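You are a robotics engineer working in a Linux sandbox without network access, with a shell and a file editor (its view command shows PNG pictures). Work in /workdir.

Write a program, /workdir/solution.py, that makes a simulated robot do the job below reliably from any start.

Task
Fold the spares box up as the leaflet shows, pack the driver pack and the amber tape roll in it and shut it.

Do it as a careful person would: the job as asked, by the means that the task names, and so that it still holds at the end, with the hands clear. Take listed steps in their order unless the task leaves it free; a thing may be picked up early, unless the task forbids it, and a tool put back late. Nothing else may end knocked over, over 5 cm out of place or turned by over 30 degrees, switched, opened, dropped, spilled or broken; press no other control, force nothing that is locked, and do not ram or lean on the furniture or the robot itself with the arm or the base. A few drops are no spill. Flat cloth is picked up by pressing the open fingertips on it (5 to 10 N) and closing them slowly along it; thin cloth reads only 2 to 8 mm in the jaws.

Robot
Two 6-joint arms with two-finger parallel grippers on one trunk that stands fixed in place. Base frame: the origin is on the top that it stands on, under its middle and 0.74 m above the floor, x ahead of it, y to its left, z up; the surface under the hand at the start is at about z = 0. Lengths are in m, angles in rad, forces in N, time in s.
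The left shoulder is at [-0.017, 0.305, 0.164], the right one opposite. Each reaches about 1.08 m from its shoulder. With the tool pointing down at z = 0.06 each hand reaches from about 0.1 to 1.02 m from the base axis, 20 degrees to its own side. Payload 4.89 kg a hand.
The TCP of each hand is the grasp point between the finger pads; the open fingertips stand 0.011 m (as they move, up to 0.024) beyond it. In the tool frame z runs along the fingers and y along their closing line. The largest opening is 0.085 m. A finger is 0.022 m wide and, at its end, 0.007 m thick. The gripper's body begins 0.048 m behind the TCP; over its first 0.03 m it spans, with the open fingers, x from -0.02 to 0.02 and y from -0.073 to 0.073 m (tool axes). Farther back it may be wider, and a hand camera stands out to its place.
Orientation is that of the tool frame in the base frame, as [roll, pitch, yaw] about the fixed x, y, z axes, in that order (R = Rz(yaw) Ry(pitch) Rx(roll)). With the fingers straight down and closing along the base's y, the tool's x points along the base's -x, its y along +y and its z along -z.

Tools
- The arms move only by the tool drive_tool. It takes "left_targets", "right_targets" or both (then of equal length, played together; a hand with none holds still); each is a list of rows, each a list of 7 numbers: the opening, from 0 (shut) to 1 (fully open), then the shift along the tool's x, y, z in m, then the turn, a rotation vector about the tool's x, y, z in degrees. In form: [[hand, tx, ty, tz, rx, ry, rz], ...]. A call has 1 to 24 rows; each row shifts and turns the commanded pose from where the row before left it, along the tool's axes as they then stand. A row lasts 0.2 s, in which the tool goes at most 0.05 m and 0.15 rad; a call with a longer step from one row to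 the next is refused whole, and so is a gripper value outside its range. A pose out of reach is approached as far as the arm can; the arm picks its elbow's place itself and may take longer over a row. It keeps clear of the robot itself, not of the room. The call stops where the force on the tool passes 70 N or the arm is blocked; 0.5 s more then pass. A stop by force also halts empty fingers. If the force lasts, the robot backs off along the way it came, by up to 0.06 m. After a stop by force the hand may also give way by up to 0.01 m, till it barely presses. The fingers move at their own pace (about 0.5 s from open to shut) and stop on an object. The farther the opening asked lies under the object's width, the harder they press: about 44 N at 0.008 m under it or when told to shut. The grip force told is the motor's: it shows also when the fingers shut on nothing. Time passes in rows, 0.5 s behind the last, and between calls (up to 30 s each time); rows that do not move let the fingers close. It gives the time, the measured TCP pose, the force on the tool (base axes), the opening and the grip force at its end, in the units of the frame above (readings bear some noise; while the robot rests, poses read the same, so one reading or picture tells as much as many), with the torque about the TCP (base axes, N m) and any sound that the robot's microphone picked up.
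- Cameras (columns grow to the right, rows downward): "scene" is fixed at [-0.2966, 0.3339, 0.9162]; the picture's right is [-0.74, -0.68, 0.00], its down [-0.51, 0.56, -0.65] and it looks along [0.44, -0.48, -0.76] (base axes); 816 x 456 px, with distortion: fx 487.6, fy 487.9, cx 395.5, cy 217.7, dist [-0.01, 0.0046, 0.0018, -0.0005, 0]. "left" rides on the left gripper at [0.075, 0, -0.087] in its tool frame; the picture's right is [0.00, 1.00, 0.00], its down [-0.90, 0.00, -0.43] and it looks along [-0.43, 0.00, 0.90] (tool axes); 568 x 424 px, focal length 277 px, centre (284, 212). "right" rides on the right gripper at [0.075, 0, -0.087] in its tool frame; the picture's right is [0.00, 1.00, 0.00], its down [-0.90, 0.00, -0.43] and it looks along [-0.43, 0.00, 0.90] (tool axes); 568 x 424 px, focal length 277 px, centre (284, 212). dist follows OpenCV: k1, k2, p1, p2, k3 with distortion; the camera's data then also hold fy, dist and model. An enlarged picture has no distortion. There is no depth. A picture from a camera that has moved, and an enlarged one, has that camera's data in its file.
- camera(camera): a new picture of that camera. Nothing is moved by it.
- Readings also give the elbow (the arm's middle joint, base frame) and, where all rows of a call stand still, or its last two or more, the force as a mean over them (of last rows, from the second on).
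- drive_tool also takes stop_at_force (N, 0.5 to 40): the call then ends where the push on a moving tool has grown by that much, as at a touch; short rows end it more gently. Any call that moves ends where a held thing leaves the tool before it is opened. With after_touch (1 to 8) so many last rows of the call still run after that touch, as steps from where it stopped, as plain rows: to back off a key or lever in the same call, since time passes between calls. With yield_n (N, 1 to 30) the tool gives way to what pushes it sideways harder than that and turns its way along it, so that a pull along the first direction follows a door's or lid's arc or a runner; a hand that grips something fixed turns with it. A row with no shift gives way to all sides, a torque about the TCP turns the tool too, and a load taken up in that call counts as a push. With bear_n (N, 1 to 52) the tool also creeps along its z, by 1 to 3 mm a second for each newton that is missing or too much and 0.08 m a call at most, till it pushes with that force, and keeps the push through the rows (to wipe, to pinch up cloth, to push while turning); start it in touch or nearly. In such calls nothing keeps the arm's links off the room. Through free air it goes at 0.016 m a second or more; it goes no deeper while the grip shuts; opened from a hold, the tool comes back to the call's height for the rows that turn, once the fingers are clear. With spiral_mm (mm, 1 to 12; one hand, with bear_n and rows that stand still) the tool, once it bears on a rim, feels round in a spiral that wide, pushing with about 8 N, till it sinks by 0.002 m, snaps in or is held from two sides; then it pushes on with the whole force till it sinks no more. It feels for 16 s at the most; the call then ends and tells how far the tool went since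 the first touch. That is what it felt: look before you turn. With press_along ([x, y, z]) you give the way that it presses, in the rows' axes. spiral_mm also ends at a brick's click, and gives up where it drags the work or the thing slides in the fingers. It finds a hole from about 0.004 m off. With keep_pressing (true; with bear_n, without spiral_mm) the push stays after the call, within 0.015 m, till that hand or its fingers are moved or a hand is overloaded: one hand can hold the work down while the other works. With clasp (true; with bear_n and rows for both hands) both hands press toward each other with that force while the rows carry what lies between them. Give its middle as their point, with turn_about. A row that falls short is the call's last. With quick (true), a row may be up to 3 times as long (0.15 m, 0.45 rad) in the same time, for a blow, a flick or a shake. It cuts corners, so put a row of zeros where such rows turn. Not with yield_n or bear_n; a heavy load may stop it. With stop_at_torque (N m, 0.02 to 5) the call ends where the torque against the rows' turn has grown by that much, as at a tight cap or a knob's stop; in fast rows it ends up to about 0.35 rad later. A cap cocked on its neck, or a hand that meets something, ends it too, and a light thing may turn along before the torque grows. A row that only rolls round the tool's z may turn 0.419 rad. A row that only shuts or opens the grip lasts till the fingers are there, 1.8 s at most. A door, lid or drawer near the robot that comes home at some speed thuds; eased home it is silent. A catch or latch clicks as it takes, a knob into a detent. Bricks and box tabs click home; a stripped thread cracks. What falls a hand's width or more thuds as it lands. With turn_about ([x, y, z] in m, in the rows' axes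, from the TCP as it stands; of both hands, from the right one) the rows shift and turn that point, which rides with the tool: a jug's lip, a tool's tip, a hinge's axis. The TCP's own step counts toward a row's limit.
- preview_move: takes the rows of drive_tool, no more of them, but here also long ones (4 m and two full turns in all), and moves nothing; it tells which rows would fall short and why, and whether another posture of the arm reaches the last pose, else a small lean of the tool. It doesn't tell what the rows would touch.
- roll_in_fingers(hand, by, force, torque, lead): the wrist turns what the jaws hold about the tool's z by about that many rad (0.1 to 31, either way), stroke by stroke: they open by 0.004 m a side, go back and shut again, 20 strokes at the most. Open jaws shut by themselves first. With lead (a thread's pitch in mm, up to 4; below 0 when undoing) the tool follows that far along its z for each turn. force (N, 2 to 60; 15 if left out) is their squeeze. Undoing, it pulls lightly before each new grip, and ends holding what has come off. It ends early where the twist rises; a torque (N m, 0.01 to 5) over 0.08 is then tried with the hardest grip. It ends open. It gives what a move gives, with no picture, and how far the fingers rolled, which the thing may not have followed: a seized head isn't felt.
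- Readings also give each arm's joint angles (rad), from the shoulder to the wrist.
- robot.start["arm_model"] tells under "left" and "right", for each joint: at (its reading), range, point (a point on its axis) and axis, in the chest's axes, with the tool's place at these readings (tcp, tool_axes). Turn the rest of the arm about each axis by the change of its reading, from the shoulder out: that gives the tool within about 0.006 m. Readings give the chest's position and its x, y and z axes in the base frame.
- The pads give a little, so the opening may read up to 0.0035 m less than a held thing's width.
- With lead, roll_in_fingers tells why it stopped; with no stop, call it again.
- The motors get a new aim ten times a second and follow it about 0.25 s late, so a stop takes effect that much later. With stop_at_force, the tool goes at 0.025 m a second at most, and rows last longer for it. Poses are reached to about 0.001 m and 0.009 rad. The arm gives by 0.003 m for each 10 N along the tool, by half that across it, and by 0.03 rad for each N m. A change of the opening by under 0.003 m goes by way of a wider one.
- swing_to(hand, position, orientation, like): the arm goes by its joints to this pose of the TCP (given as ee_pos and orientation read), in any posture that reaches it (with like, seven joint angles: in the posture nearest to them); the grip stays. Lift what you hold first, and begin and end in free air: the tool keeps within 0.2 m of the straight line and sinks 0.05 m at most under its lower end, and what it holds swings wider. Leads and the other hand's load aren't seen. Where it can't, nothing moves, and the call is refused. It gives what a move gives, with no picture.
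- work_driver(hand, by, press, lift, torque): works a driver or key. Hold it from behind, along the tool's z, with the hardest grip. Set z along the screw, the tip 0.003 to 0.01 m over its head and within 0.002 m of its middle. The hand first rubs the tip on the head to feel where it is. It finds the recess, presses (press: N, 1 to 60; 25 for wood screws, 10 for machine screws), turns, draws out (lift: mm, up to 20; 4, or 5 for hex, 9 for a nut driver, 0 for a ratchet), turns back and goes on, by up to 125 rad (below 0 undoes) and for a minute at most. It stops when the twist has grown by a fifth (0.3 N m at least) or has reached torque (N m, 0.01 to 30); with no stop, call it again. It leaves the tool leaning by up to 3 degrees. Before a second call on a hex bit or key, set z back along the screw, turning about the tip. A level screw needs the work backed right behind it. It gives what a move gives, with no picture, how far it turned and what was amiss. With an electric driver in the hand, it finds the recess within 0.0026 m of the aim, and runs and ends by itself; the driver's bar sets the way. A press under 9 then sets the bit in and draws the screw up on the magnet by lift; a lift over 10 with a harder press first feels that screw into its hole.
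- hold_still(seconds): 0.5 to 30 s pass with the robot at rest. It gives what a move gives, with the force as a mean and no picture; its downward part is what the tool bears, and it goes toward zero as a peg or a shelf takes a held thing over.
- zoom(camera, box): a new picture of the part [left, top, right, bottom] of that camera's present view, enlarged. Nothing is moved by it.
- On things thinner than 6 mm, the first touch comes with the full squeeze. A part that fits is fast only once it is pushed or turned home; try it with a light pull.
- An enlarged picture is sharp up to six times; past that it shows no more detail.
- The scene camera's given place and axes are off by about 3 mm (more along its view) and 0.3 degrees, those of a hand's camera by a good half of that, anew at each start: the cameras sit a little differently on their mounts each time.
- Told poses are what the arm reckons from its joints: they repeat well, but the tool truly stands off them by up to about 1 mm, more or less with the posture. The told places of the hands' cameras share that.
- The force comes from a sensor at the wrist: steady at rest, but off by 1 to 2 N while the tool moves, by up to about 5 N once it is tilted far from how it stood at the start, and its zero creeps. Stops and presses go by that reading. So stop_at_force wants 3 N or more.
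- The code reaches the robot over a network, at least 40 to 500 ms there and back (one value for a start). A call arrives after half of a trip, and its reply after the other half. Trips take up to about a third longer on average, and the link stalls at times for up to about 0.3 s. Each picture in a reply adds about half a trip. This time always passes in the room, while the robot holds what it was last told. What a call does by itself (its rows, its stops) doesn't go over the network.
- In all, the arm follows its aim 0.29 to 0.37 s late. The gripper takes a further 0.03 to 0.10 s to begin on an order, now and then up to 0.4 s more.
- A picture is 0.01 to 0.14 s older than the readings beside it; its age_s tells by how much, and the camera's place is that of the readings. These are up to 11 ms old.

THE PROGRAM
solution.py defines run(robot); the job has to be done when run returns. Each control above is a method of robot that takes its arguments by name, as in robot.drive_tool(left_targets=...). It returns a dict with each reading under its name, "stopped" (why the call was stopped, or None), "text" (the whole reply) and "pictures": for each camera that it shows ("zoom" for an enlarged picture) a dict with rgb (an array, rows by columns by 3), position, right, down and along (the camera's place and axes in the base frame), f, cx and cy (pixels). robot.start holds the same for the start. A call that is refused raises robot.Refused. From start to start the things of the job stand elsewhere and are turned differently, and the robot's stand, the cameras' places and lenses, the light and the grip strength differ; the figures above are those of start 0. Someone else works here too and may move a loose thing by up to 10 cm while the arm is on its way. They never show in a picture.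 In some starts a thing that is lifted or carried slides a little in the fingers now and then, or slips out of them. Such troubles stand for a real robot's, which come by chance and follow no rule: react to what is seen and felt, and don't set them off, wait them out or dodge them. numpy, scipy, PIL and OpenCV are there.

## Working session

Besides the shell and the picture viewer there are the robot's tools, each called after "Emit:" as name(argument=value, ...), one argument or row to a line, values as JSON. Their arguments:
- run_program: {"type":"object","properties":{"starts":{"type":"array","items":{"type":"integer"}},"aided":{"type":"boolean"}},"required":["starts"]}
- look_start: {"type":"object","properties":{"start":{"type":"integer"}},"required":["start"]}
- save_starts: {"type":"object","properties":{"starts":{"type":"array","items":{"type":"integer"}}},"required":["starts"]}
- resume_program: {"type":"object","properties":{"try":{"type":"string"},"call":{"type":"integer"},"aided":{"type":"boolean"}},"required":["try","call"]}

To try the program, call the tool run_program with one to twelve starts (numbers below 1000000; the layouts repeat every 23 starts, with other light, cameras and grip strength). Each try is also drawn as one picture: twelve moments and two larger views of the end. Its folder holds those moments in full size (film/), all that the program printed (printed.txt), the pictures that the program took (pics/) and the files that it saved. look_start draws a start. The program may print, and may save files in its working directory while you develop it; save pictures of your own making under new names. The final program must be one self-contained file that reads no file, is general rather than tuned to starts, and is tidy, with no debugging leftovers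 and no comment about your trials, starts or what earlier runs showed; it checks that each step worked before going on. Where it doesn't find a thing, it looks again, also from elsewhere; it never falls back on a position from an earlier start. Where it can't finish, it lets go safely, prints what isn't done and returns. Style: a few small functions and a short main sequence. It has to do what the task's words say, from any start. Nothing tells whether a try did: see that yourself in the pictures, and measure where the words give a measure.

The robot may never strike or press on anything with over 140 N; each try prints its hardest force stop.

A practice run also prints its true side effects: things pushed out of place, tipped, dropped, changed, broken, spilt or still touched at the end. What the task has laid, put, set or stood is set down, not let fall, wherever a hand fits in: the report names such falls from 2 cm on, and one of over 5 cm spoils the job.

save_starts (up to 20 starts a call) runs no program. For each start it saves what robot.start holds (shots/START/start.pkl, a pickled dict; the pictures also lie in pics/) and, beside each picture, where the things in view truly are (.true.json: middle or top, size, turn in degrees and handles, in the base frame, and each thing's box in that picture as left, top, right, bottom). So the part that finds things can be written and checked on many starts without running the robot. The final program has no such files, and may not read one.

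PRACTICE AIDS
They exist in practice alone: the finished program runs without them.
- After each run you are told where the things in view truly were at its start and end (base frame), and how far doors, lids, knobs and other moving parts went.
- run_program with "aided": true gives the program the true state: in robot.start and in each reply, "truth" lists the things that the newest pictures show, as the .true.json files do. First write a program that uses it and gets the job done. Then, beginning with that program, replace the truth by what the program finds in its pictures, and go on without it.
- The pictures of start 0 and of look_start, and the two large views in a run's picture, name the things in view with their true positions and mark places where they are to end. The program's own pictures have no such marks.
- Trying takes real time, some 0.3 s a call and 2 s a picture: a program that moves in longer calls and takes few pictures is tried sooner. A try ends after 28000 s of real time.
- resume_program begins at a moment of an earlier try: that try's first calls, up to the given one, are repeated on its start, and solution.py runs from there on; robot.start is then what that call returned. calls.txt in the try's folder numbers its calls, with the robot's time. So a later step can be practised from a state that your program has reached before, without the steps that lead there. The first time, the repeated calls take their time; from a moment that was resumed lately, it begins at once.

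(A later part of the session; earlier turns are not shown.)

```bash
cd /workdir && cat src/a_geom.py src/b_box.py src/c_motion.py
```

```text
"""Fold the spares box, pack the driver pack and the amber tape roll in it, and shut it."""
import collections
import contextlib
import itertools

import cv2
import numpy as np
from scipy import ndimage
from scipy.spatial.distance import cdist
from scipy.spatial.transform import Rotation

HANDS = ("left", "right")
X, Y, Z = np.eye(3)


class Failed(Exception):
    """A step could not be done."""


# ---------------------------------------------------------------- geometry

def turn(axis, degrees):
    return cv2.Rodrigues(np.radians(degrees) * np.asarray(axis, float))[0]


def heading(degrees):
    return np.array([np.cos(np.radians(degrees)), np.sin(np.radians(degrees)), 0.0])


def down(yaw, lean=0.0, toward=0.0):
    """Tool axes: fingers down, camera on the side `yaw`, wrist leaning by `lean` to `toward`."""
    return turn(heading(toward + 90), lean) @ turn(Z, yaw) @ np.diag([1.0, -1.0, -1.0])


def place(pose, points):
    """Base-frame places of points given in the frame pose = (x, y, yaw) on the table."""
    return np.asarray(points, float) @ turn(Z, pose[2]).T + [pose[0], pose[1], 0.0]


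def local(pose, points):
    return (np.asarray(points, float) - [pose[0], pose[1], 0.0]) @ turn(Z, pose[2])


def wrap(degrees):
    return (degrees + 180.0) % 360.0 - 180.0


def other(hand):
    return HANDS[hand == "left"]


# ---------------------------------------------------------------- the arms

ARM_FOOT = np.array([0.06, -0.42, 0.164])       # right arm; the left one is its mirror image
UPPER, FORE, SIDESTEP, WRIST, TOOL = 0.425, 0.392, 0.134, 0.1, 0.242
JOINT_LOW = np.array([-2.93, -1.62, 0.25, -1.11, 0.25, -3.0])
JOINT_HIGH = np.array([2.93, 1.92, 2.75, 4.72, 2.89, 3.0])
MIRROR = {"left": np.array([1.0, -1.0, 1.0]), "right": np.ones(3)}
FULL_OPEN, FINGER_WIDE, FINGER_THICK = 0.085, 0.022, 0.007


def tip_depth(gap):
    """How far the fingertips stand beyond the TCP at this opening."""
    return np.interp(gap, [0, 0.013, 0.026, 0.038, 0.051, 0.064, 0.075, 0.085],
                     [0.0233, 0.0237, 0.0233, 0.0222, 0.0203, 0.0174, 0.0141, 0.0104])


def joints_for(hand, p, R):
    """Elbow-up joint angles for (arrays of) tool poses; NaN where there are none."""
    m = MIRROR[hand]
    tx, tz = R[..., 0] * m, R[..., 2] * m
    w = p * m - TOOL * tz - ARM_FOOT
    with np.errstate(invalid="ignore"):
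        pan = np.arctan2(w[..., 1], w[..., 0]) - np.arcsin(SIDESTEP / np.hypot(w[..., 0], w[..., 1]))
        out = np.stack([np.cos(pan), np.sin(pan), 0 * pan], -1)
        side = np.cross(Z, out)
        link = np.cross(tz, side)
        link /= np.linalg.norm(link, axis=-1, keepdims=True)
        w = w - WRIST * link
        far, high = (w * out).sum(-1), w[..., 2]
        elbow = np.arccos((far ** 2 + high ** 2 - UPPER ** 2 - FORE ** 2) / (2 * UPPER * FORE))
        lift = np.arctan2(far, high) - np.arctan2(FORE * np.sin(elbow), UPPER + FORE * np.cos(elbow))
        pitch = lift + elbow + np.arctan2(link[..., 2], (link * out).sum(-1))
        roll = np.arctan2((np.cross(tx, link) * tz).sum(-1), -(tx * link).sum(-1))
        q = np.stack([pan, lift, elbow, pitch, np.arccos((tz * side).sum(-1)), roll], -1)
        return np.where(((q > JOINT_LOW) & (q < JOINT_HIGH)).all(-1, keepdims=True), q, np.nan)


def skeleton(hand, q):
    """Shoulder, elbow, wrist, sideways axis, wrist link, TCP and tool axes at joint angles q."""
    pan, lift, elbow, pitch, bend, roll = (q[..., i, None] for i in range(6))
    out = np.cos(pan) * X + np.sin(pan) * Y
    side = np.cross(Z, out)
    knee = ARM_FOOT + UPPER * (np.sin(lift) * out + np.cos(lift) * Z)
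    wrist = knee + FORE * (np.sin(lift + elbow) * out + np.cos(lift + elbow) * Z)
    link = np.cos(pitch - lift - elbow) * out + np.sin(pitch - lift - elbow) * Z
    tz = np.cos(bend) * side + np.sin(bend) * np.cross(side, link)
    tx = -np.cos(roll) * link - np.sin(roll) * np.cross(tz, link)
    tcp = wrist + SIDESTEP * side + WRIST * link + TOOL * tz
    m = MIRROR[hand]
    axes = np.stack([tx * m, np.cross(tz * m, tx * m), tz * m], -1)
    return (ARM_FOOT + 0 * knee) * m, knee * m, wrist * m, side * m, link * m, tcp * m, axes


def chain(a, b, radius, count):
    """Spheres (x, y, z, radius) from a to b."""
    share = np.linspace(0, 1, count)[:, None]
    centres = np.asarray(a)[..., None, :] * (1 - share) + np.asarray(b)[..., None, :] * share
    return np.concatenate([centres, np.full_like(centres[..., :1], radius)], -1)


def gripper_spheres(gap):
    """The gripper with its camera, in the tool frame."""
    half, tip = gap / 2, tip_depth(gap)
    spheres = [[0, 0, -0.072, 0.028], [0.083, 0, -0.099, 0.023], [0.055, 0, -0.115, 0.012],
               [-0.038, 0, -0.1, 0.027]]
    for s in (-1, 1):
        spheres += [[0, s * (half + 0.004), tip - 0.01, 0.012], [0, s * (half + 0.006), tip - 0.028, 0.012],
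                    [0, s * (half + 0.018), tip - 0.052, 0.018], [0, s * (0.034 + half * 0.6), tip - 0.072, 0.02],
                    [0, s * (0.046 + half * 0.25), tip - 0.092, 0.021]]
    return np.array(spheres)


def arm_spheres(hand, q, gap):
    foot, knee, wrist, side, link, tcp, axes = skeleton(hand, q)
    hub, tz, grip = wrist + SIDESTEP * side, axes[..., 2], gripper_spheres(gap)
    centres = tcp[..., None, :] + grip[:, :3] @ np.swapaxes(axes, -1, -2)
    return np.concatenate([
        chain(foot - 0.13 * Z, foot + 0.01 * Z, 0.074, 3),
        chain(foot + 0.08 * side, foot + 0.15 * side, 0.068, 2),
        chain(foot + 0.138 * side, knee + 0.138 * side, 0.055, 10)[..., 1:-1, :],
        chain(knee + 0.15 * side, knee + 0.015 * side, 0.066, 3),
        chain(knee + 0.007 * side, wrist + 0.007 * side, 0.045, 10)[..., 1:-1, :],
        chain(wrist - 0.01 * side, hub, 0.045, 4),
        chain(hub - 0.02 * link, hub + 0.06 * link, 0.045, 3),
        chain(tcp - 0.26 * tz, tcp - 0.12 * tz, 0.043, 6),
        np.concatenate([centres, np.broadcast_to(grip[:, 3:], centres[..., :1].shape)], -1)], -2)


TRUNK_LINKS, HAND_LINKS = slice(0, 13), slice(26, None)
MAST = np.concatenate([chain([-0.01, 0, 0.025], [-0.01, 0, 0.03], 0.048, 1),
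                       chain([0.028, 0, 0.072], [-0.06, 0, 0.072], 0.034, 4),
                       chain([-0.02, 0, 0.1], [-0.14, 0, 0.8], 0.024, 26)])
FEET = np.concatenate([MAST] + [chain(ARM_FOOT * m - 0.15 * Z, ARM_FOOT * m, 0.078, 5) for m in MIRROR.values()])


# ---------------------------------------------------------------- the blank
# Its frame: origin under the middle of the floor panel, y toward the lid. Outlines are in mm.

CARD = 0.003


def both_halves(half):
    return half + [(-x, y) for x, y in reversed(half)]


def cut_blank():
    """name -> (parent, a point of the crease, the way from it into the panel, outline)."""
    panels = {
        "floor": (None, (0, 0), Y, both_halves([(86.3, -81.7), (86.3, 81.7)])),
        "front": ("floor", (0, -81.7), -Y, both_halves([(87.8, -132.6), (87.8, -81.7)])),
        "rim": ("front", (0, -132.6), -Y, both_halves([(84, -139.4), (84, -132.6)])),
        "inner": ("rim", (0, -139.4), -Y, both_halves([(81, -188.3), (84, -139.4)])),
        "back": ("floor", (0, 81.7), Y, both_halves([(86.3, 81.7), (86.3, 132.6)])),
        "lid": ("back", (0, 132.6), Y, both_halves([(82.2, 132.6), (82.2, 285.6)])),
        "flap": ("lid", (0, 285.6), Y, both_halves([(76.5, 285.6), (64.7, 327.6)]))}
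    for s, mark in ((-1, "-"), (1, "+")):
        wing = [(82.2, 138.2), (91, 140), (100, 146), (110, 157), (118, 171), (124, 186), (124, 262), (82.2, 278.5)]
        side = [(86.3, -78.8), (137.2, -78.8), (137.2, 78.8), (86.3, 78.8)]
        ear = [(89.3, 78.8), (135.3, 78.8), (135.3, 117), (125, 137), (89.3, 137)]
        panels["wing" + mark] = ("lid", (s * 82.2, 222), s * X, [(s * x, y) for x, y in wing])
        panels["side" + mark] = ("floor", (s * 86.3, 0), s * X, [(s * x, y) for x, y in side])
        for e, end in ((-1, "front ear"), (1, "back ear")):
            panels[end + mark] = ("side" + mark, (s * 112, e * 78.3), e * Y, [(s * x, e * y) for x, y in ear])
    lay = lambda mm: np.c_[np.reshape(mm, (-1, 2)) / 1000, np.full(np.size(mm) // 2, CARD / 2)]
    return {name: (parent, lay(crease)[0], way, lay(outline)) for name, (parent, crease, way, outline) in panels.items()}


PANELS = cut_blank()
LOCKED = {"side-": 89.5, "side+": 89.5, "front ear-": 90, "front ear+": 90, "front": 89.5, "rim": 90, "inner": 89}
SHUT = {"back": 88, "lid": 92, "flap": 78}


def panel_frame(name, folds):
    """Turn and shift that take a panel from the flat blank to where the folds (degrees) put it."""
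    parent, crease, way, _ = PANELS[name]
    if parent is None:
        return np.eye(3), np.zeros(3)
    R, t = panel_frame(parent, folds)
    if not folds.get(name):
        return R, t
    bend = turn(np.cross(way, Z), folds[name])
    return R @ bend, t + R @ (crease - bend @ crease)


def folded(name, folds, points=None):
    R, t = panel_frame(name, folds)
    return (PANELS[name][3] if points is None else points) @ R.T + t


def panel_points(name, spacing):
    outline = PANELS[name][3]
    low, high = outline.min(0), outline.max(0)
    xs, ys = (np.linspace(low[i], high[i], 2 + int((high[i] - low[i]) / spacing)) for i in (0, 1))
    return np.array([[x, y, CARD / 2] for x in xs for y in ys])


def box_spheres(pose, folds, spacing=0.018, over=0.012):
    """The card that stands higher than `over`, as small spheres."""
    points = np.concatenate([folded(name, folds, panel_points(name, spacing)) for name in PANELS])
    points = place(pose, points[points[:, 2] > over])
    return np.c_[points, np.full(len(points), 0.002)]


# ---------------------------------------------------------------- clearance

LEAFLET_HALF, LEAFLET_TOP = 0.21, np.array([0.147, 0.265])     # from the middle of its lower edge
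LEAFLET_DEEP, CLUTTER_TOP, FARTHEST_AHEAD = 0.195, 0.13, 0.73
SHELF_LOW, BRACKET_LOW = 0.78, 0.61     # of the shelf on the wall
CELL = 0.005
MAP = np.stack(np.meshgrid(np.arange(-0.4, 0.8, CELL), np.arange(-0.9, 0.9, CELL), 0.0, indexing="ij"), -1)[:, :, 0]


def gaps(spheres, obstacles):
    """Least distance to the obstacles for each set (last but one axis) of spheres."""
    if not len(obstacles) or not spheres.size:
        return np.full(spheres.shape[:-2], 1.0)
    flat = spheres.reshape(-1, 4)
    apart = (cdist(flat[:, :3], obstacles[:, :3]) - obstacles[:, 3]).min(1) - flat[:, 3]
    return apart.reshape(spheres.shape[:-1]).min(-1)


def leaflet_gaps(spheres, leaflet):
    if leaflet is None:
        return np.full(spheres.shape[:-2], 1.0)
    x, y, z = np.moveaxis(local(leaflet, spheres[..., :3]), -1, 0)
    up = np.clip((y * LEAFLET_TOP[0] + z * LEAFLET_TOP[1]) / (LEAFLET_TOP @ LEAFLET_TOP), 0, 1)
    face = np.hypot(y - up * LEAFLET_TOP[0], z - up * LEAFLET_TOP[1])
    prop = np.hypot(np.maximum(y - LEAFLET_DEEP, 0), np.maximum(z - LEAFLET_TOP[1], 0))
    across = np.where(y * LEAFLET_TOP[1] > np.minimum(z, LEAFLET_TOP[1]) * LEAFLET_TOP[0], prop, face)
    return (np.hypot(across, np.maximum(abs(x) - LEAFLET_HALF, 0)) - spheres[..., 3]).min(-1)


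def on_map(chart, points):
    """The chart's values under the points."""
    cell = np.clip(np.rint((points[..., :2] - MAP[0, 0, :2]) / CELL).astype(int), 0, np.array(chart.shape) - 1)
    return chart[cell[..., 0], cell[..., 1]]


class Room:
    """What stands round the job. Till it has been seen, the arms keep to the robot's own width."""

    def __init__(self):
        self.leaflet, self.walls = None, (-0.54, 0.54)
        self.to_edge = self.to_clutter = np.ones(MAP.shape[:2])
        self.bare_around = np.zeros(MAP.shape[:2])

    def gaps(self, spheres):
        x, y, z, radius = np.moveaxis(spheres, -1, 0)
        clutter = np.hypot(on_map(self.to_clutter, spheres), np.maximum(z - CLUTTER_TOP, 0))
        walls = np.minimum.reduce([y - self.walls[0], self.walls[1] - y, FARTHEST_AHEAD - x]) + 0.01
        shelf = np.minimum(SHELF_LOW - z, (FARTHEST_AHEAD - x + BRACKET_LOW - z) / np.sqrt(2) + 0.01)
        return np.minimum((np.minimum.reduce([clutter, walls, shelf]) - radius).min(-1), leaflet_gaps(spheres, self.leaflet))

    def arm_gaps(self, spheres):
        """Clearance of an arm from the room, the table, the mast and its own trunk."""
        hand, trunk = spheres[..., HAND_LINKS, None, :], spheres[..., None, TRUNK_LINKS, :]
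        own = (np.linalg.norm(hand[..., :3] - trunk[..., :3], axis=-1) - hand[..., 3] - trunk[..., 3]).min((-1, -2))
        moving = spheres[..., 5:, :]
        table = (moving[..., :-10, 2] - moving[..., :-10, 3]).min(-1)
        return np.minimum.reduce([own - 0.011, table, gaps(moving, MAST), self.gaps(moving)])


def hand_spheres(poses):
    """Spheres of the gripper alone at each of these poses."""
    grips = [gripper_spheres(gap) for _, _, gap in poses]
    return np.array([np.c_[p + grip[:, :3] @ R.T, grip[:, 3]] for (p, R, _), grip in zip(poses, grips)])


def shifted(pose, by, gap=None):
    return pose[0] + by, pose[1], pose[2] if gap is None else gap


# ---------------------------------------------------------------- motion

ASIDE = {hand: (np.array([0.38, -0.3, 0.42]) * MIRROR[hand], down(180), 0.0) for hand in HANDS}


class Rig:
    """The robot, its commanded poses (position, axes, opening) and what is known to be around it."""

    def __init__(self, robot):
        self.robot, self.reading = robot, robot.start
        self.aim = {hand: (*self.measured(hand), min(self.opening(hand), FULL_OPEN)) for hand in HANDS}
        self.box, self.offsets = None, {hand: np.zeros(3) for hand in HANDS}
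        self.room, self.folds, self.clicks, self.items, self.packed = Room(), {}, 0, {}, set()
        self.random = np.random.default_rng(0)

    def measured(self, hand):
        turned = Rotation.from_euler("xyz", self.reading[hand + "_orientation"])
        return np.array(self.reading[hand + "_ee_pos"]), turned.as_matrix()

    def opening(self, hand):
        return self.reading[hand + "_opening"]

    def force(self, hand):
        return np.array(self.reading[hand + "_contact_force"])

    def joints(self, hand):
        return np.delete(self.reading[hand + "_joint angles"], 2)

    def spheres(self, hand):
        return arm_spheres(hand, self.joints(hand), self.aim[hand][2])

    def drive(self, hand, path, step=0.045, swing=0.14, wary=False):
        """Takes the hand through the poses, at most `step` metres and `swing` rad a row; if wary, only while it touches nothing."""
        todo, jolts = fine_steps([self.aim[hand]] + list(path), step, swing), 0
        for _ in range(len(todo) + 5):
            rows, last = rows_through(self.aim[hand], todo[:24])
            self.reading = self.robot.drive_tool(**{hand + "_targets": rows}, **({"stop_at_force": 8} if wary else {}))
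            stop, mate_aim = self.reading["stopped"] or "", self.aim[other(hand)]
            self.clicks += self.reading["text"].count("click")
            if not stop and "out of reach" not in self.reading["text"]:
                self.aim[hand], todo = last, todo[24:]
                if not todo:
                    return
                continue
            for each in HANDS if stop else [hand]:
                self.aim[each] = (*self.measured(each), self.aim[each][2])
            # Slow work on the card goes on after a jolt. Card that bends between the fingers is
            # reported as lost, so the callers check their grip themselves.
            jolts += "force" in stop
            if wary or not ("left the tool" in stop or "force" in stop and step < 0.02 and jolts < 3):
                break
            if np.linalg.norm(self.aim[other(hand)][0] - mate_aim[0]) > 0.003:
                self.drive(other(hand), [mate_aim], 0.002)
            reached = np.argmin([np.linalg.norm(p - self.aim[hand][0]) for p, _, _ in todo[:24]])
            todo = fine_steps([self.aim[hand]] + todo[reached:], step / (1 + jolts), swing)
        raise Failed(f"the {hand} arm was held up ({stop or 'out of reach'})")

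    def wait(self, seconds):
        self.reading = self.robot.hold_still(seconds=seconds)

    def obstacles(self, but=None):
        things = [[[*pose[:2], 0.0, 0.045]] for name, pose in self.items.items() if name != but]
        return np.concatenate([np.zeros((0, 4)), *things] + ([box_spheres(self.box, self.folds)] if self.box is not None else []))

    def route(self, hand, goal, load):
        """The joint angles at the corners of a clear way to the goal, or None."""
        start, end = joints_for(hand, *self.aim[hand][:2]), joints_for(hand, *goal[:2])
        start = self.joints(hand) if np.isnan(start).any() else start
        if np.isnan(end).any():
            return None
        things, mate = self.obstacles(but=load), self.spheres(other(hand))

        def clearance(q):
            spheres = arm_spheres(hand, q, goal[2])
            low = spheres[..., -10:, 2].min(-1) - 0.02
            return np.minimum.reduce([self.room.arm_gaps(spheres), gaps(spheres, mate),
                                      gaps(spheres[..., 20:, :], things), low])

        def passable(*corners):
            q = through(corners)
            need = np.minimum.reduce([np.full(len(q), 0.025)] + [
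                gap - 0.003 + 0.03 * abs(q - edge).max(1) for gap, edge in zip(at_ends, (start, end))])
            return (clearance(q[::5]) >= need[::5]).all() and (clearance(q) >= need).all()

        if gaps(arm_spheres(hand, end, goal[2]), mate) < 0.008:
            return None
        at_ends = clearance(np.array([start, end]))
        for z in (0.0, 0.13, 0.18, 0.25, 0.33):
            raised = [joints_for(hand, np.maximum(p, [-9, -9, z]), R) for p, R, _ in (self.aim[hand], goal)]
            corners = [start, *(q for q in raised if not np.isnan(q).any()), end]
            if passable(*corners):
                return corners
        return detour(start, end, passable, self.random)

    def travel(self, hand, goal, load=None):
        """Goes to the goal through free air; tells whether there was a way."""
        if np.linalg.norm(self.aim[hand][0] - goal[0]) + 0.1 * np.linalg.norm(angle_between(self.aim[hand], goal)) < 3e-4:
            return True
        if not (corners := self.route(hand, goal, load)):
            return False
        tcp, axes = skeleton(hand, through(corners))[5:]
        self.drive(hand, thinned([self.aim[hand]] + [(p, R, goal[2]) for p, R in zip(tcp, axes)]))
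        if np.linalg.norm(self.measured(hand)[0] - goal[0]) > 0.0025:
            self.aim[hand] = (*self.measured(hand), goal[2])
            self.drive(hand, [goal])
        return True

    def gather(self, goals):
        """Takes the hands to these poses one after the other; a hand without one, or in the way, steps aside."""
        goals = {**ASIDE, **goals}
        for blocker in (None, *HANDS):
            if blocker:
                self.travel(blocker, shifted(ASIDE[blocker], 0, self.aim[blocker][2]))
            first = other(blocker or "right")
            if [self.travel(hand, goals[hand]) for hand in (first, other(first), first)][1:] == [True, True]:
                return
        raise Failed("the arms have no clear way")


def through(corners):
    return np.concatenate([np.linspace(a, b, 2 + int(abs(b - a).max() / 0.05))[1:] for a, b in zip(corners, corners[1:])])


def shortened(way, passable):
    """The way without the corners that can be cut."""
    if len(way) < 3:
        return list(way)
    farthest = next((i for i in range(len(way) - 1, 1, -1) if passable(way[0], way[i])), 1)
    return [way[0]] + shortened(way[farthest:], passable)


def detour(start, end, passable, random):
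    """Grows trees of ways from both postures, with the fingers about down, till they meet; None if they don't."""
    trees = [[[start]], [[end]]]
    nearest = lambda tree, q: min(tree, key=lambda way: abs(way[-1] - q) @ [1, 1, 1, 0.3, 0.3, 0.2])
    for count in range(500):
        wish = start + random.uniform(-0.1, 1.1, 6) * (end - start) + random.normal(size=6) * [0.2, 0.35, 0.35, 0, 0.1, 0.3]
        wish[1] = max(wish[1] - 0.2, -0.8)
        wish[3] = wish[1] + wish[2]
        way = nearest(trees[count % 2], wish)
        new = np.clip(way[-1] + (wish - way[-1]) * min(0.3 / abs(wish - way[-1]).max(), 1), JOINT_LOW, JOINT_HIGH)
        if passable(way[-1], new):
            trees[count % 2].append(way + [new])
            there, back = (nearest(tree, new) for tree in trees)
            if passable(there[-1], back[-1]):
                return shortened(there + back[::-1], passable)
    return None


def angle_between(a, b):
    return Rotation.from_matrix(a[1].T @ b[1]).as_rotvec()


def rows_through(pose, path):
    """Rows for drive_tool, rounded so that no error adds up, and the pose at which they end."""
    rows = []
    for goal in path:
        shift = np.round(pose[1].T @ (goal[0] - pose[0]), 4)
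        spin = np.round(np.degrees(angle_between(pose, goal)), 1)
        rows.append([float(value) for value in (np.clip(goal[2] / FULL_OPEN, 0, 1), *shift, *spin)])
        pose = pose[0] + pose[1] @ shift, pose[1] @ turn(spin, 1), goal[2]
    return rows, pose


def fine_steps(path, step, swing):
    steps = []
    for a, b in zip(path, path[1:]):
        spin = angle_between(a, b)
        count = int(np.ceil(max(np.linalg.norm(b[0] - a[0]) / step, np.linalg.norm(spin) / swing, 1)))
        for share in np.arange(1, count + 1) / count:
            steps.append((a[0] + share * (b[0] - a[0]), a[1] @ Rotation.from_rotvec(share * spin).as_matrix(), b[2]))
    return steps


def thinned(path):
    """Leaves out the poses that one row can skip."""
    kept = [path[0]]
    for pose, following in zip(path[1:], path[2:]):
        if np.linalg.norm(following[0] - kept[-1][0]) > 0.045 or np.linalg.norm(angle_between(kept[-1], following)) > 0.14:
            kept.append(pose)
    return kept[1:] + [path[-1]]
```

```bash
cd /workdir && cat src/g_job.py
```

```text
# ---------------------------------------------------------------- looking

SURVEY = [((0.38, -0.25), 60), ((0.38, -0.15), 120), ((0.38, -0.25), -30), ((0.22, -0.2), -90), ((0.2, -0.15), 180)]


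def look_round(rig):
    """Views from high over the table. Poses that take an elbow out wait till the walls have been seen."""
    views = []
    for hand in HANDS:
        rig.drive(hand, [shifted(above(rig.aim[hand], 0.41), 0, 0.0)])
    for spot, yaw in SURVEY:
        poses = {hand: (np.r_[spot, 0.45] * MIRROR[hand], down(yaw * MIRROR[hand][1]), 0.0) for hand in HANDS}
        rig.gather({hand: pose for hand, pose in poses.items()
                    if rig.room.gaps(arm_spheres(hand, joints_for(hand, *pose[:2]), 0.0)[5:]) > 0.02})
        views += snap(rig)
        if len(views) >= 4:
            rig.room.walls = [side * (table_end(views, side * Y, 0.48) or 1.0) for side in (-1, 1)]
    return views


def survey(rig):
    """Finds the blank, the table's extent and what else stands on it."""
    views, room = look_round(rig), rig.room
    rig.box = find_blank(views, {})
    for view in views:
        view.layers["other card"][ndimage.binary_dilation(view.silhouette(box_solids(rig.box, {}))[::2, ::2], iterations=5)] = -1
    room.leaflet = find(views, "leaflet")
    for view in views:
        view.hide_leaflet(room.leaflet)
    behind, ahead = table_end(views, -X, 0.03) or 0.07, table_end(views, X, 0.03) or FARTHEST_AHEAD
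    x, y = MAP[..., 0], MAP[..., 1]
    room.to_edge = np.minimum.reduce([x + behind, ahead - x, y - room.walls[0], room.walls[1] - y])
    clutter = ndimage.binary_opening(seen_at(views, "other card", MAP + CLUTTER_TOP / 2 * Z) > 0.3, np.ones((15, 15)))
    clutter[0, 0] = True
    room.to_clutter = CELL * ndimage.distance_transform_edt(~clutter)
    views += look(rig)
    calibrate(rig, views)
    for name in SIZES:
        locate(rig, name, views)
    bare = seen_at(views, "grey", MAP) > 0
    for spot in [*box_spheres(rig.box, {}, 0.04, 0), *rig.items.values()]:
        bare |= np.hypot(x - spot[0], y - spot[1]) < 0.055
    room.bare_around = CELL * ndimage.distance_transform_edt(bare & (room.to_edge > 0))


def watch(rig, points, whim):
    """Views of the points from both hands, or else from where the hands have got to."""
    for more in (0, 0.3, 0.6):
        with contextlib.suppress(Failed):
            rig.gather(watch_poses(rig, points, whim + more))
            break
    return snap(rig)


def look(rig, before=None):
    """Brings both cameras over the box and measures its place and its folds, which may still be as `before`."""
    shapes, views = [rig.folds], []
    if before not in (None, rig.folds):
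        shapes += [before, {name: (before.get(name, 0) + rig.folds.get(name, 0)) / 2 for name in CREASES}]
    for count in range(4):
        views += watch(rig, box_spheres(rig.box, rig.folds, 0.1, 0)[:, :3], 0.3 * count)
        guesses = [rig.box] + [find_blank(views, shape) for shape in shapes[:2] if count]
        fits = [measure_box(views, guess, shapes + [{}] * (count > 1)) for guess in guesses]
        box, folds = max(fits, key=lambda fit: agreement(views, *fit))
        if agreement(views, box, folds) > 0.92 - 0.04 * count:
            rig.box, rig.folds = box, folds
            return views
    raise Failed("the box isn't seen in a shape that it can have")


def locate(rig, name, views):
    """Notes where a loose thing is; if these views don't show it, looks from elsewhere."""
    around = rig.items.get(name, rig.box)
    for count in range(8):
        if (pose := find(views, name)) is not None:
            rig.items[name] = pose
            return
        reach = np.linspace(-1, 1, 7) * (0.05 + 0.08 * count)
        views = watch(rig, place(around, lattice(reach, reach)), 0.3 * count)
    raise Failed(f"the {name} isn't found")


# ---------------------------------------------------------------- the loose things

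EDGE_PUSH, JAMMED, ARM_STIFFNESS = 10.5, 25.0, 3200.0     # N, N, N/m


def start_of(frame, stroke):
    return in_base(frame, stroke[0][0])[0]


def perform(rig, hand, frame, legs):
    unloaded = rig.force(hand)
    for previous, leg in zip([None] + legs, legs):
        poses, amount = leg
        lift = rig.measured(hand)[0][2] - rig.aim[hand][0][2] + 0.0003 if previous is SKIM else 0.0
        if poses:
            rig.drive(hand, [shifted(pose, lift * Z) for pose in in_base(frame, poses)], amount, wary=previous is WARY)
        else:
            rig.wait(amount)
        push, outward = rig.force(hand) - unloaded, heading(frame[2] - 90)
        if leg is FEEL:
            frame = frame + outward * (push @ outward - EDGE_PUSH) / ARM_STIFFNESS
        if leg is EASY and np.linalg.norm(push) > JAMMED:
            raise Failed("the card is jammed")


def back_off(rig):
    """Lets go and lifts both hands clear of the work."""
    for hand in sorted(HANDS, key=lambda hand: -rig.aim[hand][0][2]):
        loose = (*rig.measured(hand), min(rig.opening(hand) + 0.012, FULL_OPEN))
        if loose[0][2] < 0.15:
            with contextlib.suppress(Failed):
                rig.drive(hand, [loose, above(loose, 0.14)], 0.012)


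def plan_carry(rig, name, source, targets):
    """How to take a thing to the first target that allows it (hand, stroke, its frames at both ends), or None."""
    things = rig.obstacles(but=name)
    spins = np.arange(0, 180, 30) - source[2] if name == ROLL else [0]
    grips = list(zip((0, 90), SIZES[name][1::-1]))
    for (across, width), enough, target, lean in itertools.product(grips, (ROOMY, TIGHT), targets, (0, 15, 30)):
        options = []
        for spin, flip in itertools.product(spins, (0, 180)):
            ends = [np.add(source, [0, 0, across + spin]), np.add(target, [0, 0, across + flip])]
            strokes = [stroke for stroke in grip_strokes(width, lean) if all(
                gaps(hand_spheres(in_base(end, phase[0][0])), things).min() > 0 for end, phase in zip(ends, phases(stroke)[::3]))]
            options += [(*solo(rig, strokes, ends), *ends)] if strokes else []
        best = max(options, key=lambda option: min(option[0], 0.04), default=[-1])
        if best[0] >= enough:
            return best[1:]
    return None


def carry(rig, name, targets):
    """Takes a thing to one of the targets and looks where it has ended; tells whether it was set down, not lost."""
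    for _ in range(6):
        seen = rig.items[name]
        if not (plan := plan_carry(rig, name, seen, targets)):
            raise Failed(f"the {name} can't be reached")
        hand, stroke, source, target = plan
        reach, take, lower, let_go = phases(stroke)
        rig.gather({hand: start_of(source, reach)})
        if not rig.route(hand, start_of(target, lower), name):
            targets = [spot for spot in targets if np.linalg.norm((spot - target)[:2]) > 0.1] or targets
            continue
        locate(rig, name, snap(rig, [hand]))
        off = rig.items[name] - seen
        off[2] = wrap(2 * off[2]) / 2 if name == PACK else 0
        if np.linalg.norm(off * [1, 1, 0.001]) < 0.01 and np.allclose(rig.aim[hand][0], start_of(source, reach)[0], atol=0.003):
            break
    else:
        raise Failed(f"the {name} can't be picked up")
    perform(rig, hand, source + off, reach + take)
    misgripped = min(abs(rig.opening(hand) - width) for width in SIZES[name][:2]) > 0.008
    if misgripped or not rig.travel(hand, start_of(target, lower), load=name):
        target = source + off
    if rig.opening(hand) > 0.006:
        rig.items[name] = target
        perform(rig, hand, target, lower)
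    if set_down := rig.opening(hand) > 0.006:
        perform(rig, hand, target, let_go)
    else:
        back_off(rig)
    locate(rig, name, snap(rig, [hand]))
    return set_down


def free_spots(rig, name, busy, appeal):
    """Places for a thing on the bare table, clear of the busy spheres; those of most appeal first."""
    spots = MAP[::4, ::4][rig.room.bare_around[::4, ::4] > 0.055]
    balls = np.c_[spots, np.full(len(spots), 0.045)][:, None]
    taken = np.r_[FEET, rig.obstacles(but=name), busy, box_spheres(rig.box, rig.folds, 0.04, 0)]
    balls = balls[(np.minimum(rig.room.gaps(balls), gaps(balls, taken)) > 0.04) & (np.linalg.norm(spots, axis=1) < WORK_RADIUS + 0.05)]
    balls = sorted(balls, key=lambda ball: -appeal(ball) - 3 * min(on_map(rig.room.bare_around, ball[0]), 0.11))
    chosen = []
    for x, y, *_ in np.reshape(balls, (-1, 4)):
        if all(np.hypot(x - spot[0], y - spot[1]) > 0.05 for spot in chosen):
            chosen.append((x, y, rig.items[name][2]))
    return chosen[:40]


def clear_away(rig, busy):
    """Parks the loose things that lie within the busy spheres, well out to the side."""
    for name in list(rig.items) * 3:
        here = rig.items[name][:2]
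        if gaps(np.array([[*here, 0.0, 0.045]]), busy) < 0.012:
            appeal = lambda ball: min(gaps(ball, busy), 0.15) + min(abs(ball[0, 1]), 0.45) - 0.4 * np.linalg.norm(ball[0, :2] - here)
            carry(rig, name, free_spots(rig, name, busy, appeal))


def lies_inside(rig, name):
    """Whether a thing lies in the box, clear of where the lid's wings and flap come down."""
    x, y, yaw = rig.items[name]
    half = abs(turn(Z, (yaw - rig.box[2]) * (name == PACK))) @ SIZES[name] / 2
    return (abs(local(rig.box, [x, y, 0]) - 0.007 * Y) + half < [0.08, 0.072, 1]).all()


def pack(rig, name):
    """Sets a thing down in the open box; if no hand reaches both, first takes it to where the other hand can."""
    targets = [berth(rig.box, name)]
    if not plan_carry(rig, name, rig.items[name], targets):
        spots = free_spots(rig, name, FEET, lambda ball: -np.linalg.norm(ball[0, :2] - rig.box[:2]))
        targets = [spot for spot in spots if plan_carry(rig, name, spot, targets)]
    set_down = carry(rig, name, targets)
    if lies_inside(rig, name) and (set_down or not plan_carry(rig, name, rig.items[name], targets)):
        del rig.items[name]
        rig.packed.add(name)


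# ---------------------------------------------------------------- the box

def swept_by(frames, *strokes):
    poses = [pose for frame in frames for stroke in strokes for pose in in_base(frame, key_poses(stroke))]
    return hand_spheres(poses).reshape(-1, 4)


def confirm(rig):
    """Makes sure that the box still lies where it was seen."""
    box = fit_box(snap(rig), rig.box, rig.folds, sizes=(16, 8, 4, 2))[1]
    if np.linalg.norm((box - rig.box) * [1, 1, 0.002]) > 0.008:
        raise Failed("the box has moved")


def slide_box(rig, stages):
    """Slides the box to where both hands can work on it."""
    handles = list(handle_strokes(rig.folds))
    strokes = handles or list(hold_strokes([(0, 0.05), (0.05, 0), (-0.05, 0), (0, -0.05), (0, 0.2)], rig.folds, depth=0.005))
    for way in (way for margin in (TIGHT, 0.005) for way in slides(rig, stages, bool(handles), margin)):
        clear, hand, stroke = solo(rig, strokes, way)
        if clear > TIGHT:
            break
    else:
        raise Failed("there is no room to fold the box")
    clear_away(rig, np.concatenate([swept_by(way, stroke)] + [box_spheres(box, rig.folds, 0.04, 0) for box in way[1:]]))
    rig.gather({hand: start_of(rig.box, stroke)})
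    confirm(rig)
    take, let_go = phases(stroke)
    perform(rig, hand, rig.box, take)
    rig.drive(hand, [in_base(box, take[-1][0])[-1] for box in way], 0.015 if handles else 0.005, 0.06)
    rig.box = way[-1]
    perform(rig, hand, rig.box, let_go)


def fold(rig, step):
    """One hand holds the box while the other folds."""
    _, hand, stroke, hold = pair_up(rig, rig.box, *map(Choice, ways_to(step, rig.folds)))
    if hand is None:
        raise Failed("the hands have no room")
    helper = other(hand)
    clear_away(rig, swept_by([rig.box], stroke))
    rig.gather({hand: start_of(rig.box, stroke), helper: start_of(rig.box, hold)})
    confirm(rig)
    rig.folds = after(step, rig.folds)
    for helping, working in itertools.zip_longest(phases(hold), phases(stroke), fillvalue=[]):
        perform(rig, helper, rig.box, helping)
        perform(rig, hand, rig.box, working)


def attempt(rig, stages, tries):
    """Does the next step, or slides the box to where it can be done, and looks what has come of it."""
    step = next((step for step in stages[0] if step_fits(rig, rig.box, step, TIGHT + 0.001)), None)
    job, before = step or "room for " + stages[0][0], rig.folds
    tries[job] += 1
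    if tries[job] > (5 if step else 8):
        raise Failed(f"'{job}' didn't work out")
    try:
        if step is None:
            slide_box(rig, stages)
        elif step in BERTHS:
            pack(rig, step)
        else:
            fold(rig, step)
    except Failed as trouble:
        print(f"Looking again, as {trouble}.")
        back_off(rig)
    views = look(rig, None if step == "tuck" and rig.clicks >= 2 else before)
    rig.items.update({name: pose for name in rig.items if (pose := find(views, name)) is not None})


def run(robot):
    rig, tries = Rig(robot), collections.Counter()
    try:
        survey(rig)
        while stages := steps_left(rig):
            attempt(rig, stages, tries)
    except (Failed, robot.Refused) as trouble:
        back_off(rig)
        print(f"Stopped, as {trouble}. Not done: {', '.join(sum(steps_left(rig), []))}.")
```

```bash
cd /workdir && cat src/d_vision.py
```

```text
# ---------------------------------------------------------------- pictures

CAMERA_PLACE = np.array([0.075, 0, -0.087])
CAMERA_AXES = np.array([[0, 1, 0], [-0.903, 0, -0.43], [-0.43, 0, 0.903]])
PACK, ROLL = "driver pack", "amber tape roll"
SIZES = {PACK: (0.072, 0.046, 0.018), ROLL: (0.054, 0.054, 0.016)}


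def behind_fingers(u, v, gap):
    """Whether a hand's own fingers may cover the ray with these slopes to the right and down."""
    return v > np.where(abs(u) < 4 * gap - 0.06, 0.4, 0.05 + 0.7 * np.maximum(abs(u) - 0.1 - 5 * gap, 0))


def screened(eye, points, spheres):
    """Which points the spheres hide from the eye."""
    rays, centres = points - eye, spheres[:, :3] - eye
    length = np.linalg.norm(rays, axis=-1, keepdims=True)
    ahead = rays / length @ centres.T
    nearest = np.clip(ahead, 0, length)
    return ((centres ** 2).sum(1) - 2 * nearest * ahead + nearest ** 2 < spheres[:, 3] ** 2).any(-1)


def sort_colours(rgb):
    """Layers that tell for each pixel, from -1 to 1, whether it is card, pack, roll or grey; and how light it is."""
    red, green, blue = np.moveaxis(np.log(cv2.GaussianBlur(rgb.astype(np.float32), (0, 0), 0.7) + 4), -1, 0)
    redness, yellowness = red - green, green - blue
    pale = (abs(redness - 0.03) < 0.11) & (abs(yellowness - 0.06) < 0.14) & (green > 4.4) & (rgb.max(2) < 250)
    redness -= np.median(np.r_[redness[pale], 0.04])
    yellowness -= np.median(np.r_[yellowness[pale], 0.1])
    layers = {"card": np.minimum(redness + yellowness - 0.22, 3 * redness - 0.15) / 0.1,
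              PACK: np.minimum.reduce([-redness - 0.18, 0.12 - 0.1 * redness - abs(yellowness + 0.05), green - 3.2]) / 0.08,
              ROLL: (redness - 0.2) / 0.18,
              "grey": (0.12 - abs(redness) - abs(yellowness)) / 0.04,
              "cut edge": cv2.GaussianBlur(cv2.morphologyEx(green, cv2.MORPH_BLACKHAT, np.ones((9, 9))), (0, 0), 1)}
    layers[PACK] = cv2.morphologyEx(layers[PACK], cv2.MORPH_CLOSE, np.ones((7, 7)))
    return {**{name: np.clip(layer, -1, 1) for name, layer in layers.items()}, "light": green}


class View:
    """A hand camera's picture. Its layers are 0 wherever the robot may be in the way."""

    def __init__(self, picture, offset, robot_spheres, gap):
        self.axes = np.array([picture[axis] for axis in ("right", "down", "along")])
        self.position, self.offset = np.array(picture["position"]), offset
        self.focal, self.centre = picture["f"], np.array([picture["cx"], picture["cy"]]) - 0.5
        self.layers = sort_colours(picture["rgb"])
        rows, columns = np.indices(picture["rgb"].shape[:2])
        slopes = np.dstack([(np.dstack([columns, rows]) - self.centre) / self.focal, np.ones_like(rows)])
        self.rays = slopes @ self.axes
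        covered = screened(self.position, self.position + self.rays[2::4, 2::4], robot_spheres + [0, 0, 0, 0.008])
        self.hide(behind_fingers(slopes[..., 0], slopes[..., 1], gap) | (cv2.resize(np.uint8(covered), rows.shape[::-1]) > 0))
        self.hide(ndimage.binary_dilation(self.layers[PACK] > 0.5, iterations=3), ["card"])
        self.layers["other card"] = self.layers["card"].copy()

    def hide(self, where, names=None):
        for name in names or self.layers:
            self.layers[name][where] = 0
        self.fine = np.int8(100 * cv2.resize(self.layers["card"], None, fx=2, fy=2))

    def hide_leaflet(self, leaflet):
        if leaflet is not None:
            corners = [[x, *yz] for x in (-0.215, 0.215) for yz in ((0, 0), LEAFLET_TOP, (LEAFLET_DEEP, 0))]
            points = place(leaflet, np.concatenate([np.linspace(a, b, 30) for a, b in itertools.combinations(corners, 2)]))
            ahead = points[(points - self.position) @ self.axes[2] > 0.03]
            self.hide(self.silhouette([ahead] if len(ahead) else [])[::2, ::2] > 0)

    def project(self, points):
        seen = (points - self.position) @ self.axes.T - self.offset
        return self.centre + self.focal * seen[..., :2] / np.maximum(seen[..., 2:], 0.01)

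    def sample(self, name, points):
        pixels = np.float32(self.project(points))
        return cv2.remap(self.layers[name], pixels.reshape(len(pixels), -1, 2), None, cv2.INTER_NEAREST).reshape(pixels.shape[:-1])

    def silhouette(self, solids):
        """Convex solids drawn at twice the picture's size."""
        mask = np.zeros(2 * np.array(self.rays.shape[:2]), np.uint8)
        for corners in solids:
            cv2.fillConvexPoly(mask, cv2.convexHull(np.int32(32 * self.project(corners) + 8)), 1, shift=4)
        return mask

    def match(self, solids):
        """How many pixels of card the solids cover, less the others."""
        return cv2.sumElems(self.fine * self.silhouette(solids).view(np.int8))[0] / 400

    def rim(self, solids):
        """The card layer's known values along the solids' outline, positive where they agree with it."""
        inside = self.silhouette(solids)[::2, ::2]
        band = lambda width: cv2.morphologyEx(inside, cv2.MORPH_GRADIENT, np.ones((width, width))) > 0
        values = (self.layers["card"] * (2.0 * inside - 1))[band(11) & ~band(5)]
        return values[values != 0]


def snap(rig, hands=HANDS):
    """Views from these hands' cameras, once the arms have settled."""
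    rig.wait(0.5)
    views = [View(rig.robot.camera(camera=hand)["pictures"][hand], rig.offsets[hand],
                  np.r_[FEET, rig.spheres(hand)[:23], rig.spheres(other(hand))], rig.opening(hand)) for hand in hands]
    for view in views:
        view.hide_leaflet(rig.room.leaflet)
    return views


# ---------------------------------------------------------------- finding things

def climb(score, best, moves, sizes):
    """Takes the moves, forward or back and in ever smaller sizes, as long as the score rises."""
    value = score(best)
    for size in sizes:
        before = None
        while before != value:
            before = value
            for move in np.r_[moves, -np.asarray(moves)] * size:
                while (trial := score(best + move)) > value:
                    best, value = best + move, trial
    return best, value


def seen_at(views, layer, points):
    """A layer's mean at each point over the views that show it; 0 where none does."""
    seen = np.array([view.sample(layer, points) for view in views])
    return seen.sum(0) / np.maximum((seen != 0).sum(0), 1)


def search(views, layer, points, weights, yaws):
    """For each sixth of the yaws, the place on the table at which the weighted points meet most of a layer."""
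    levels, cells = np.round(points[:, 2], 2), MAP[::2, ::2]
    charts = {z: np.pad(np.float32(seen_at(views, layer, MAP + z * Z)), 90) for z in set(levels)}
    found = []
    for yaw in yaws:
        shifts = 90 + np.rint(place((0, 0, yaw), points) / CELL).astype(int)
        total = sum(float(weight) * charts[z][i:i + MAP.shape[0]:2, j:j + MAP.shape[1]:2]
                    for (i, j, _), z, weight in zip(shifts, levels, weights))
        found.append((total.max(), *cells.reshape(-1, 3)[total.argmax(), :2], yaw))
    return [np.array(max(found[i:i + len(found) // 6])[1:]) for i in range(0, len(found), len(found) // 6)]


def lattice(xs, ys, z=0.0):
    return np.array(list(itertools.product(xs, ys, [z])))


def balanced(depth):
    """Weights for the contrast between the points inside a shape (depth over 0) and those outside."""
    inside, outside = np.clip(depth, 0, 1), np.clip(-depth, 0, 1)
    return inside / inside.sum() - outside / outside.sum()


def patterns():
    """thing -> (layer, points, weights, yaws to try, contrast that it must reach)."""
    drawings = [(x, up, 0) for x in (-0.15, -0.05, 0.05, 0.15) for up in (0.142, 0.227)] + [(-0.1, 0.05, 0), (0.1, 0.05, 0)]
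    sheet = lattice(np.linspace(-0.2, 0.2, 25), np.linspace(0.005, 0.29, 20))
    drawn = 0.042 - cdist(sheet * [1, 1.7, 0], np.multiply(drawings, [1, 1.7, 0])).min(1)
    pack = lattice(np.linspace(-0.052, 0.052, 27), np.linspace(-0.04, 0.04, 21), 0.009)
    ring = np.array([radius * heading(a) + 0.013 * Z for radius in np.arange(0.008, 0.039, 0.002) for a in range(0, 360, 15)])
    return {"leaflet": ("other card", sheet @ turn(X, -61), balanced(drawn / 0.01), range(0, 360, 4), 0.5),
            PACK: (PACK, pack, balanced((np.divide(SIZES[PACK], 2) - abs(pack))[:, :2].min(1) / 0.012), range(0, 180, 15), 0.7),
            ROLL: (ROLL, ring, balanced(1 - abs(np.hypot(*ring.T[:2]) - 0.0215) / 0.006), range(0, 30, 5), 0.5)}


PATTERNS = patterns()
PLACE_MOVES = np.diag([0.001, 0.001, 0.4])


def find(views, thing, near=None):
    """Where the leaflet, the pack or the roll is, anywhere or near a place; None if it isn't seen."""
    layer, points, weights, yaws, enough = PATTERNS[thing]

    def contrast(pose):
        seen = seen_at(views, layer, place(pose, points))
        return weights @ np.where(seen == 0, np.mean(np.r_[seen[seen != 0], 0]), seen)

    guesses = search(views, layer, points, weights, yaws) if near is None else [near]
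    pose, value = max((climb(contrast, guess, PLACE_MOVES * [1, 1, 2], (8, 4, 2, 1)) for guess in guesses), key=lambda fit: fit[1])
    return pose if value > enough else None


def find_blank(views, folds):
    """Where the box lies, if it has this shape."""
    grid = lattice(np.arange(-0.17, 0.18, 0.02), np.arange(-0.23, 0.37, 0.02))
    apart = cdist(grid[:, :2], box_spheres((0, 0, 0), folds, 0.008, 0)[:, :2]).min(1)
    guesses = search(views, "card", grid[apart < 0.04], np.where(apart < 0.007, 1.0, -1.0)[apart < 0.04], range(0, 360, 4))
    return max((fit_box(views, guess, folds)[1] for guess in guesses), key=lambda box: agreement(views, box, folds))


CREASES = list(PANELS)[1:]
SLABS = {name: np.r_[panel[3] - CARD / 2 * Z, panel[3] + CARD / 2 * Z] for name, panel in PANELS.items()}
EAR_TOPS = {name: np.linspace(*PANELS[name][3][1:3], 14)[3:] for name in PANELS if "ear" in name}


def box_solids(box, folds):
    return [place(box, folded(name, folds, slab)) for name, slab in SLABS.items()]


def box_score(views, box, folds):
    solids = box_solids(box, folds)
    score = sum(view.match(solids) for view in views)
    if min(folds.get("side-", 0), folds.get("side+", 0)) > 60:
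        tops = place(box, np.concatenate([folded(name, folds, top) for name, top in EAR_TOPS.items()]))
        score += 40 * sum(view.sample("cut edge", tops).sum() for view in views)
    return score


def fit_box(views, box, folds, free=(), sizes=(8, 4, 2, 1, 0.5)):
    """Improves the box's place and the angles of the free creases: (score, place, folds)."""
    start = np.r_[box, [folds.get(name, 0) for name in free]]
    unit = dict(zip(free, 1.5 * np.eye(len(start))[3:]))
    shift = lambda length, yaw: np.r_[length * heading(box[2] + yaw), np.zeros(len(free))]
    moves = [np.r_[move, np.zeros(len(free))] for move in PLACE_MOVES] + list(unit.values())
    # Pairs of changes that leave much of the outline where it is.
    moves += [unit[name] - unit[PANELS[name][0]] for name in free if PANELS[name][0] in free and PANELS[name][1][0] == 0]
    moves += [unit[name] + shift(0.004, 90) for name in free if name in ("back", "lid")] + [moves[2] + shift(0.0008, 0)]
    split = lambda state: (state[:3], {**folds, **dict(zip(free, state[3:]))})
    most = [80 if name == "flap" else 102 for name in free]

    def score(state):
        impossible = state[3:] - np.clip(state[3:], -4, most)
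        return box_score(views, *split(state)) - 1.5 * abs(state - start)[3:].sum() - 500 * abs(impossible).sum()

    state, value = climb(score, start, np.array(moves), sizes)
    return value, *split(state)


def measure_box(views, box, shapes):
    """The box's place and folds, given about where it is and the shapes it may have, the likeliest first."""
    angles = {name: [shape.get(name, 0) for shape in shapes] for name in CREASES}
    fits = []
    for folds in shapes:
        fixed = list(LOCKED) if folds.get("inner") == LOCKED["inner"] else []
        fixed += ["back", "wing-", "wing+", "flap"] if folds.get("lid", 0) > 75 else []
        unsure = [name for name in CREASES if np.ptp(angles[name]) > 1 and name not in fixed]
        # Ears and the inner wall stand inside the outline; they are measured only where they are in doubt.
        free = [name for name in CREASES if "ear" not in name and name not in fixed
                and (name in unsure or angles[name][0] > 3 and name not in ("rim", "inner"))]
        _, at, _ = fit_box(views, box, folds, sizes=(16, 8, 4, 2, 1))
        for name in unsure:
            folds = max(({**folds, name: a} for a in (folds.get(name, 0), *np.arange(min(angles[name]), max(angles[name]) + 4, 8))),
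                        key=lambda trial: box_score(views, at, trial) - 1.5 * abs(trial[name] - folds.get(name, 0)))
        fits.append(fit_box(views, at, folds, free, (4, 2, 1, 0.5)))
    return max(fits, key=lambda fit: fit[0] + 60 * (fit is fits[0]))[1:]


def agreement(views, box, folds):
    """The share of the box's outline that the pictures bear out."""
    values = np.concatenate([view.rim(box_solids(box, folds)) for view in views])
    return (values > 0).sum() / (len(values) + 20)


def calibrate(rig, views):
    """Finds how far each camera sits off its told place, from views of the flat blank from all sides."""
    def score(state):
        rig.offsets["left"][:], rig.offsets["right"][:] = state[3:6], state[6:]
        return box_score(views, state[:3], {}) - 2e7 * (state[3:] ** 2).sum()

    state, _ = climb(score, np.r_[rig.box, np.zeros(6)], np.diag([0.001, 0.001, 0.4] + [0.001] * 6), (1, 0.5, 0.25))
    score(state)
    rig.box = state[:3]


def table_end(views, way, nearest):
    """How far along a base axis the table reaches before something darker and grey begins, or None."""
    out, along = np.arange(nearest, 1.1, CELL), np.arange(-0.9, 0.9, CELL)
    points = out[:, None, None] * way + along[:, None] * np.cross(Z, way)
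    votes = 0
    for view in views:
        light = np.where(view.sample("grey", points) > 0, view.sample("light", points), np.nan)
        votes = votes + (((light[:-12] - light[3:-9] > 0.12) & (light[12:] > 0)).sum(1) > 30)
    found = np.flatnonzero(votes >= 2)
    return out[found[0] + 2] if len(found) else None
```

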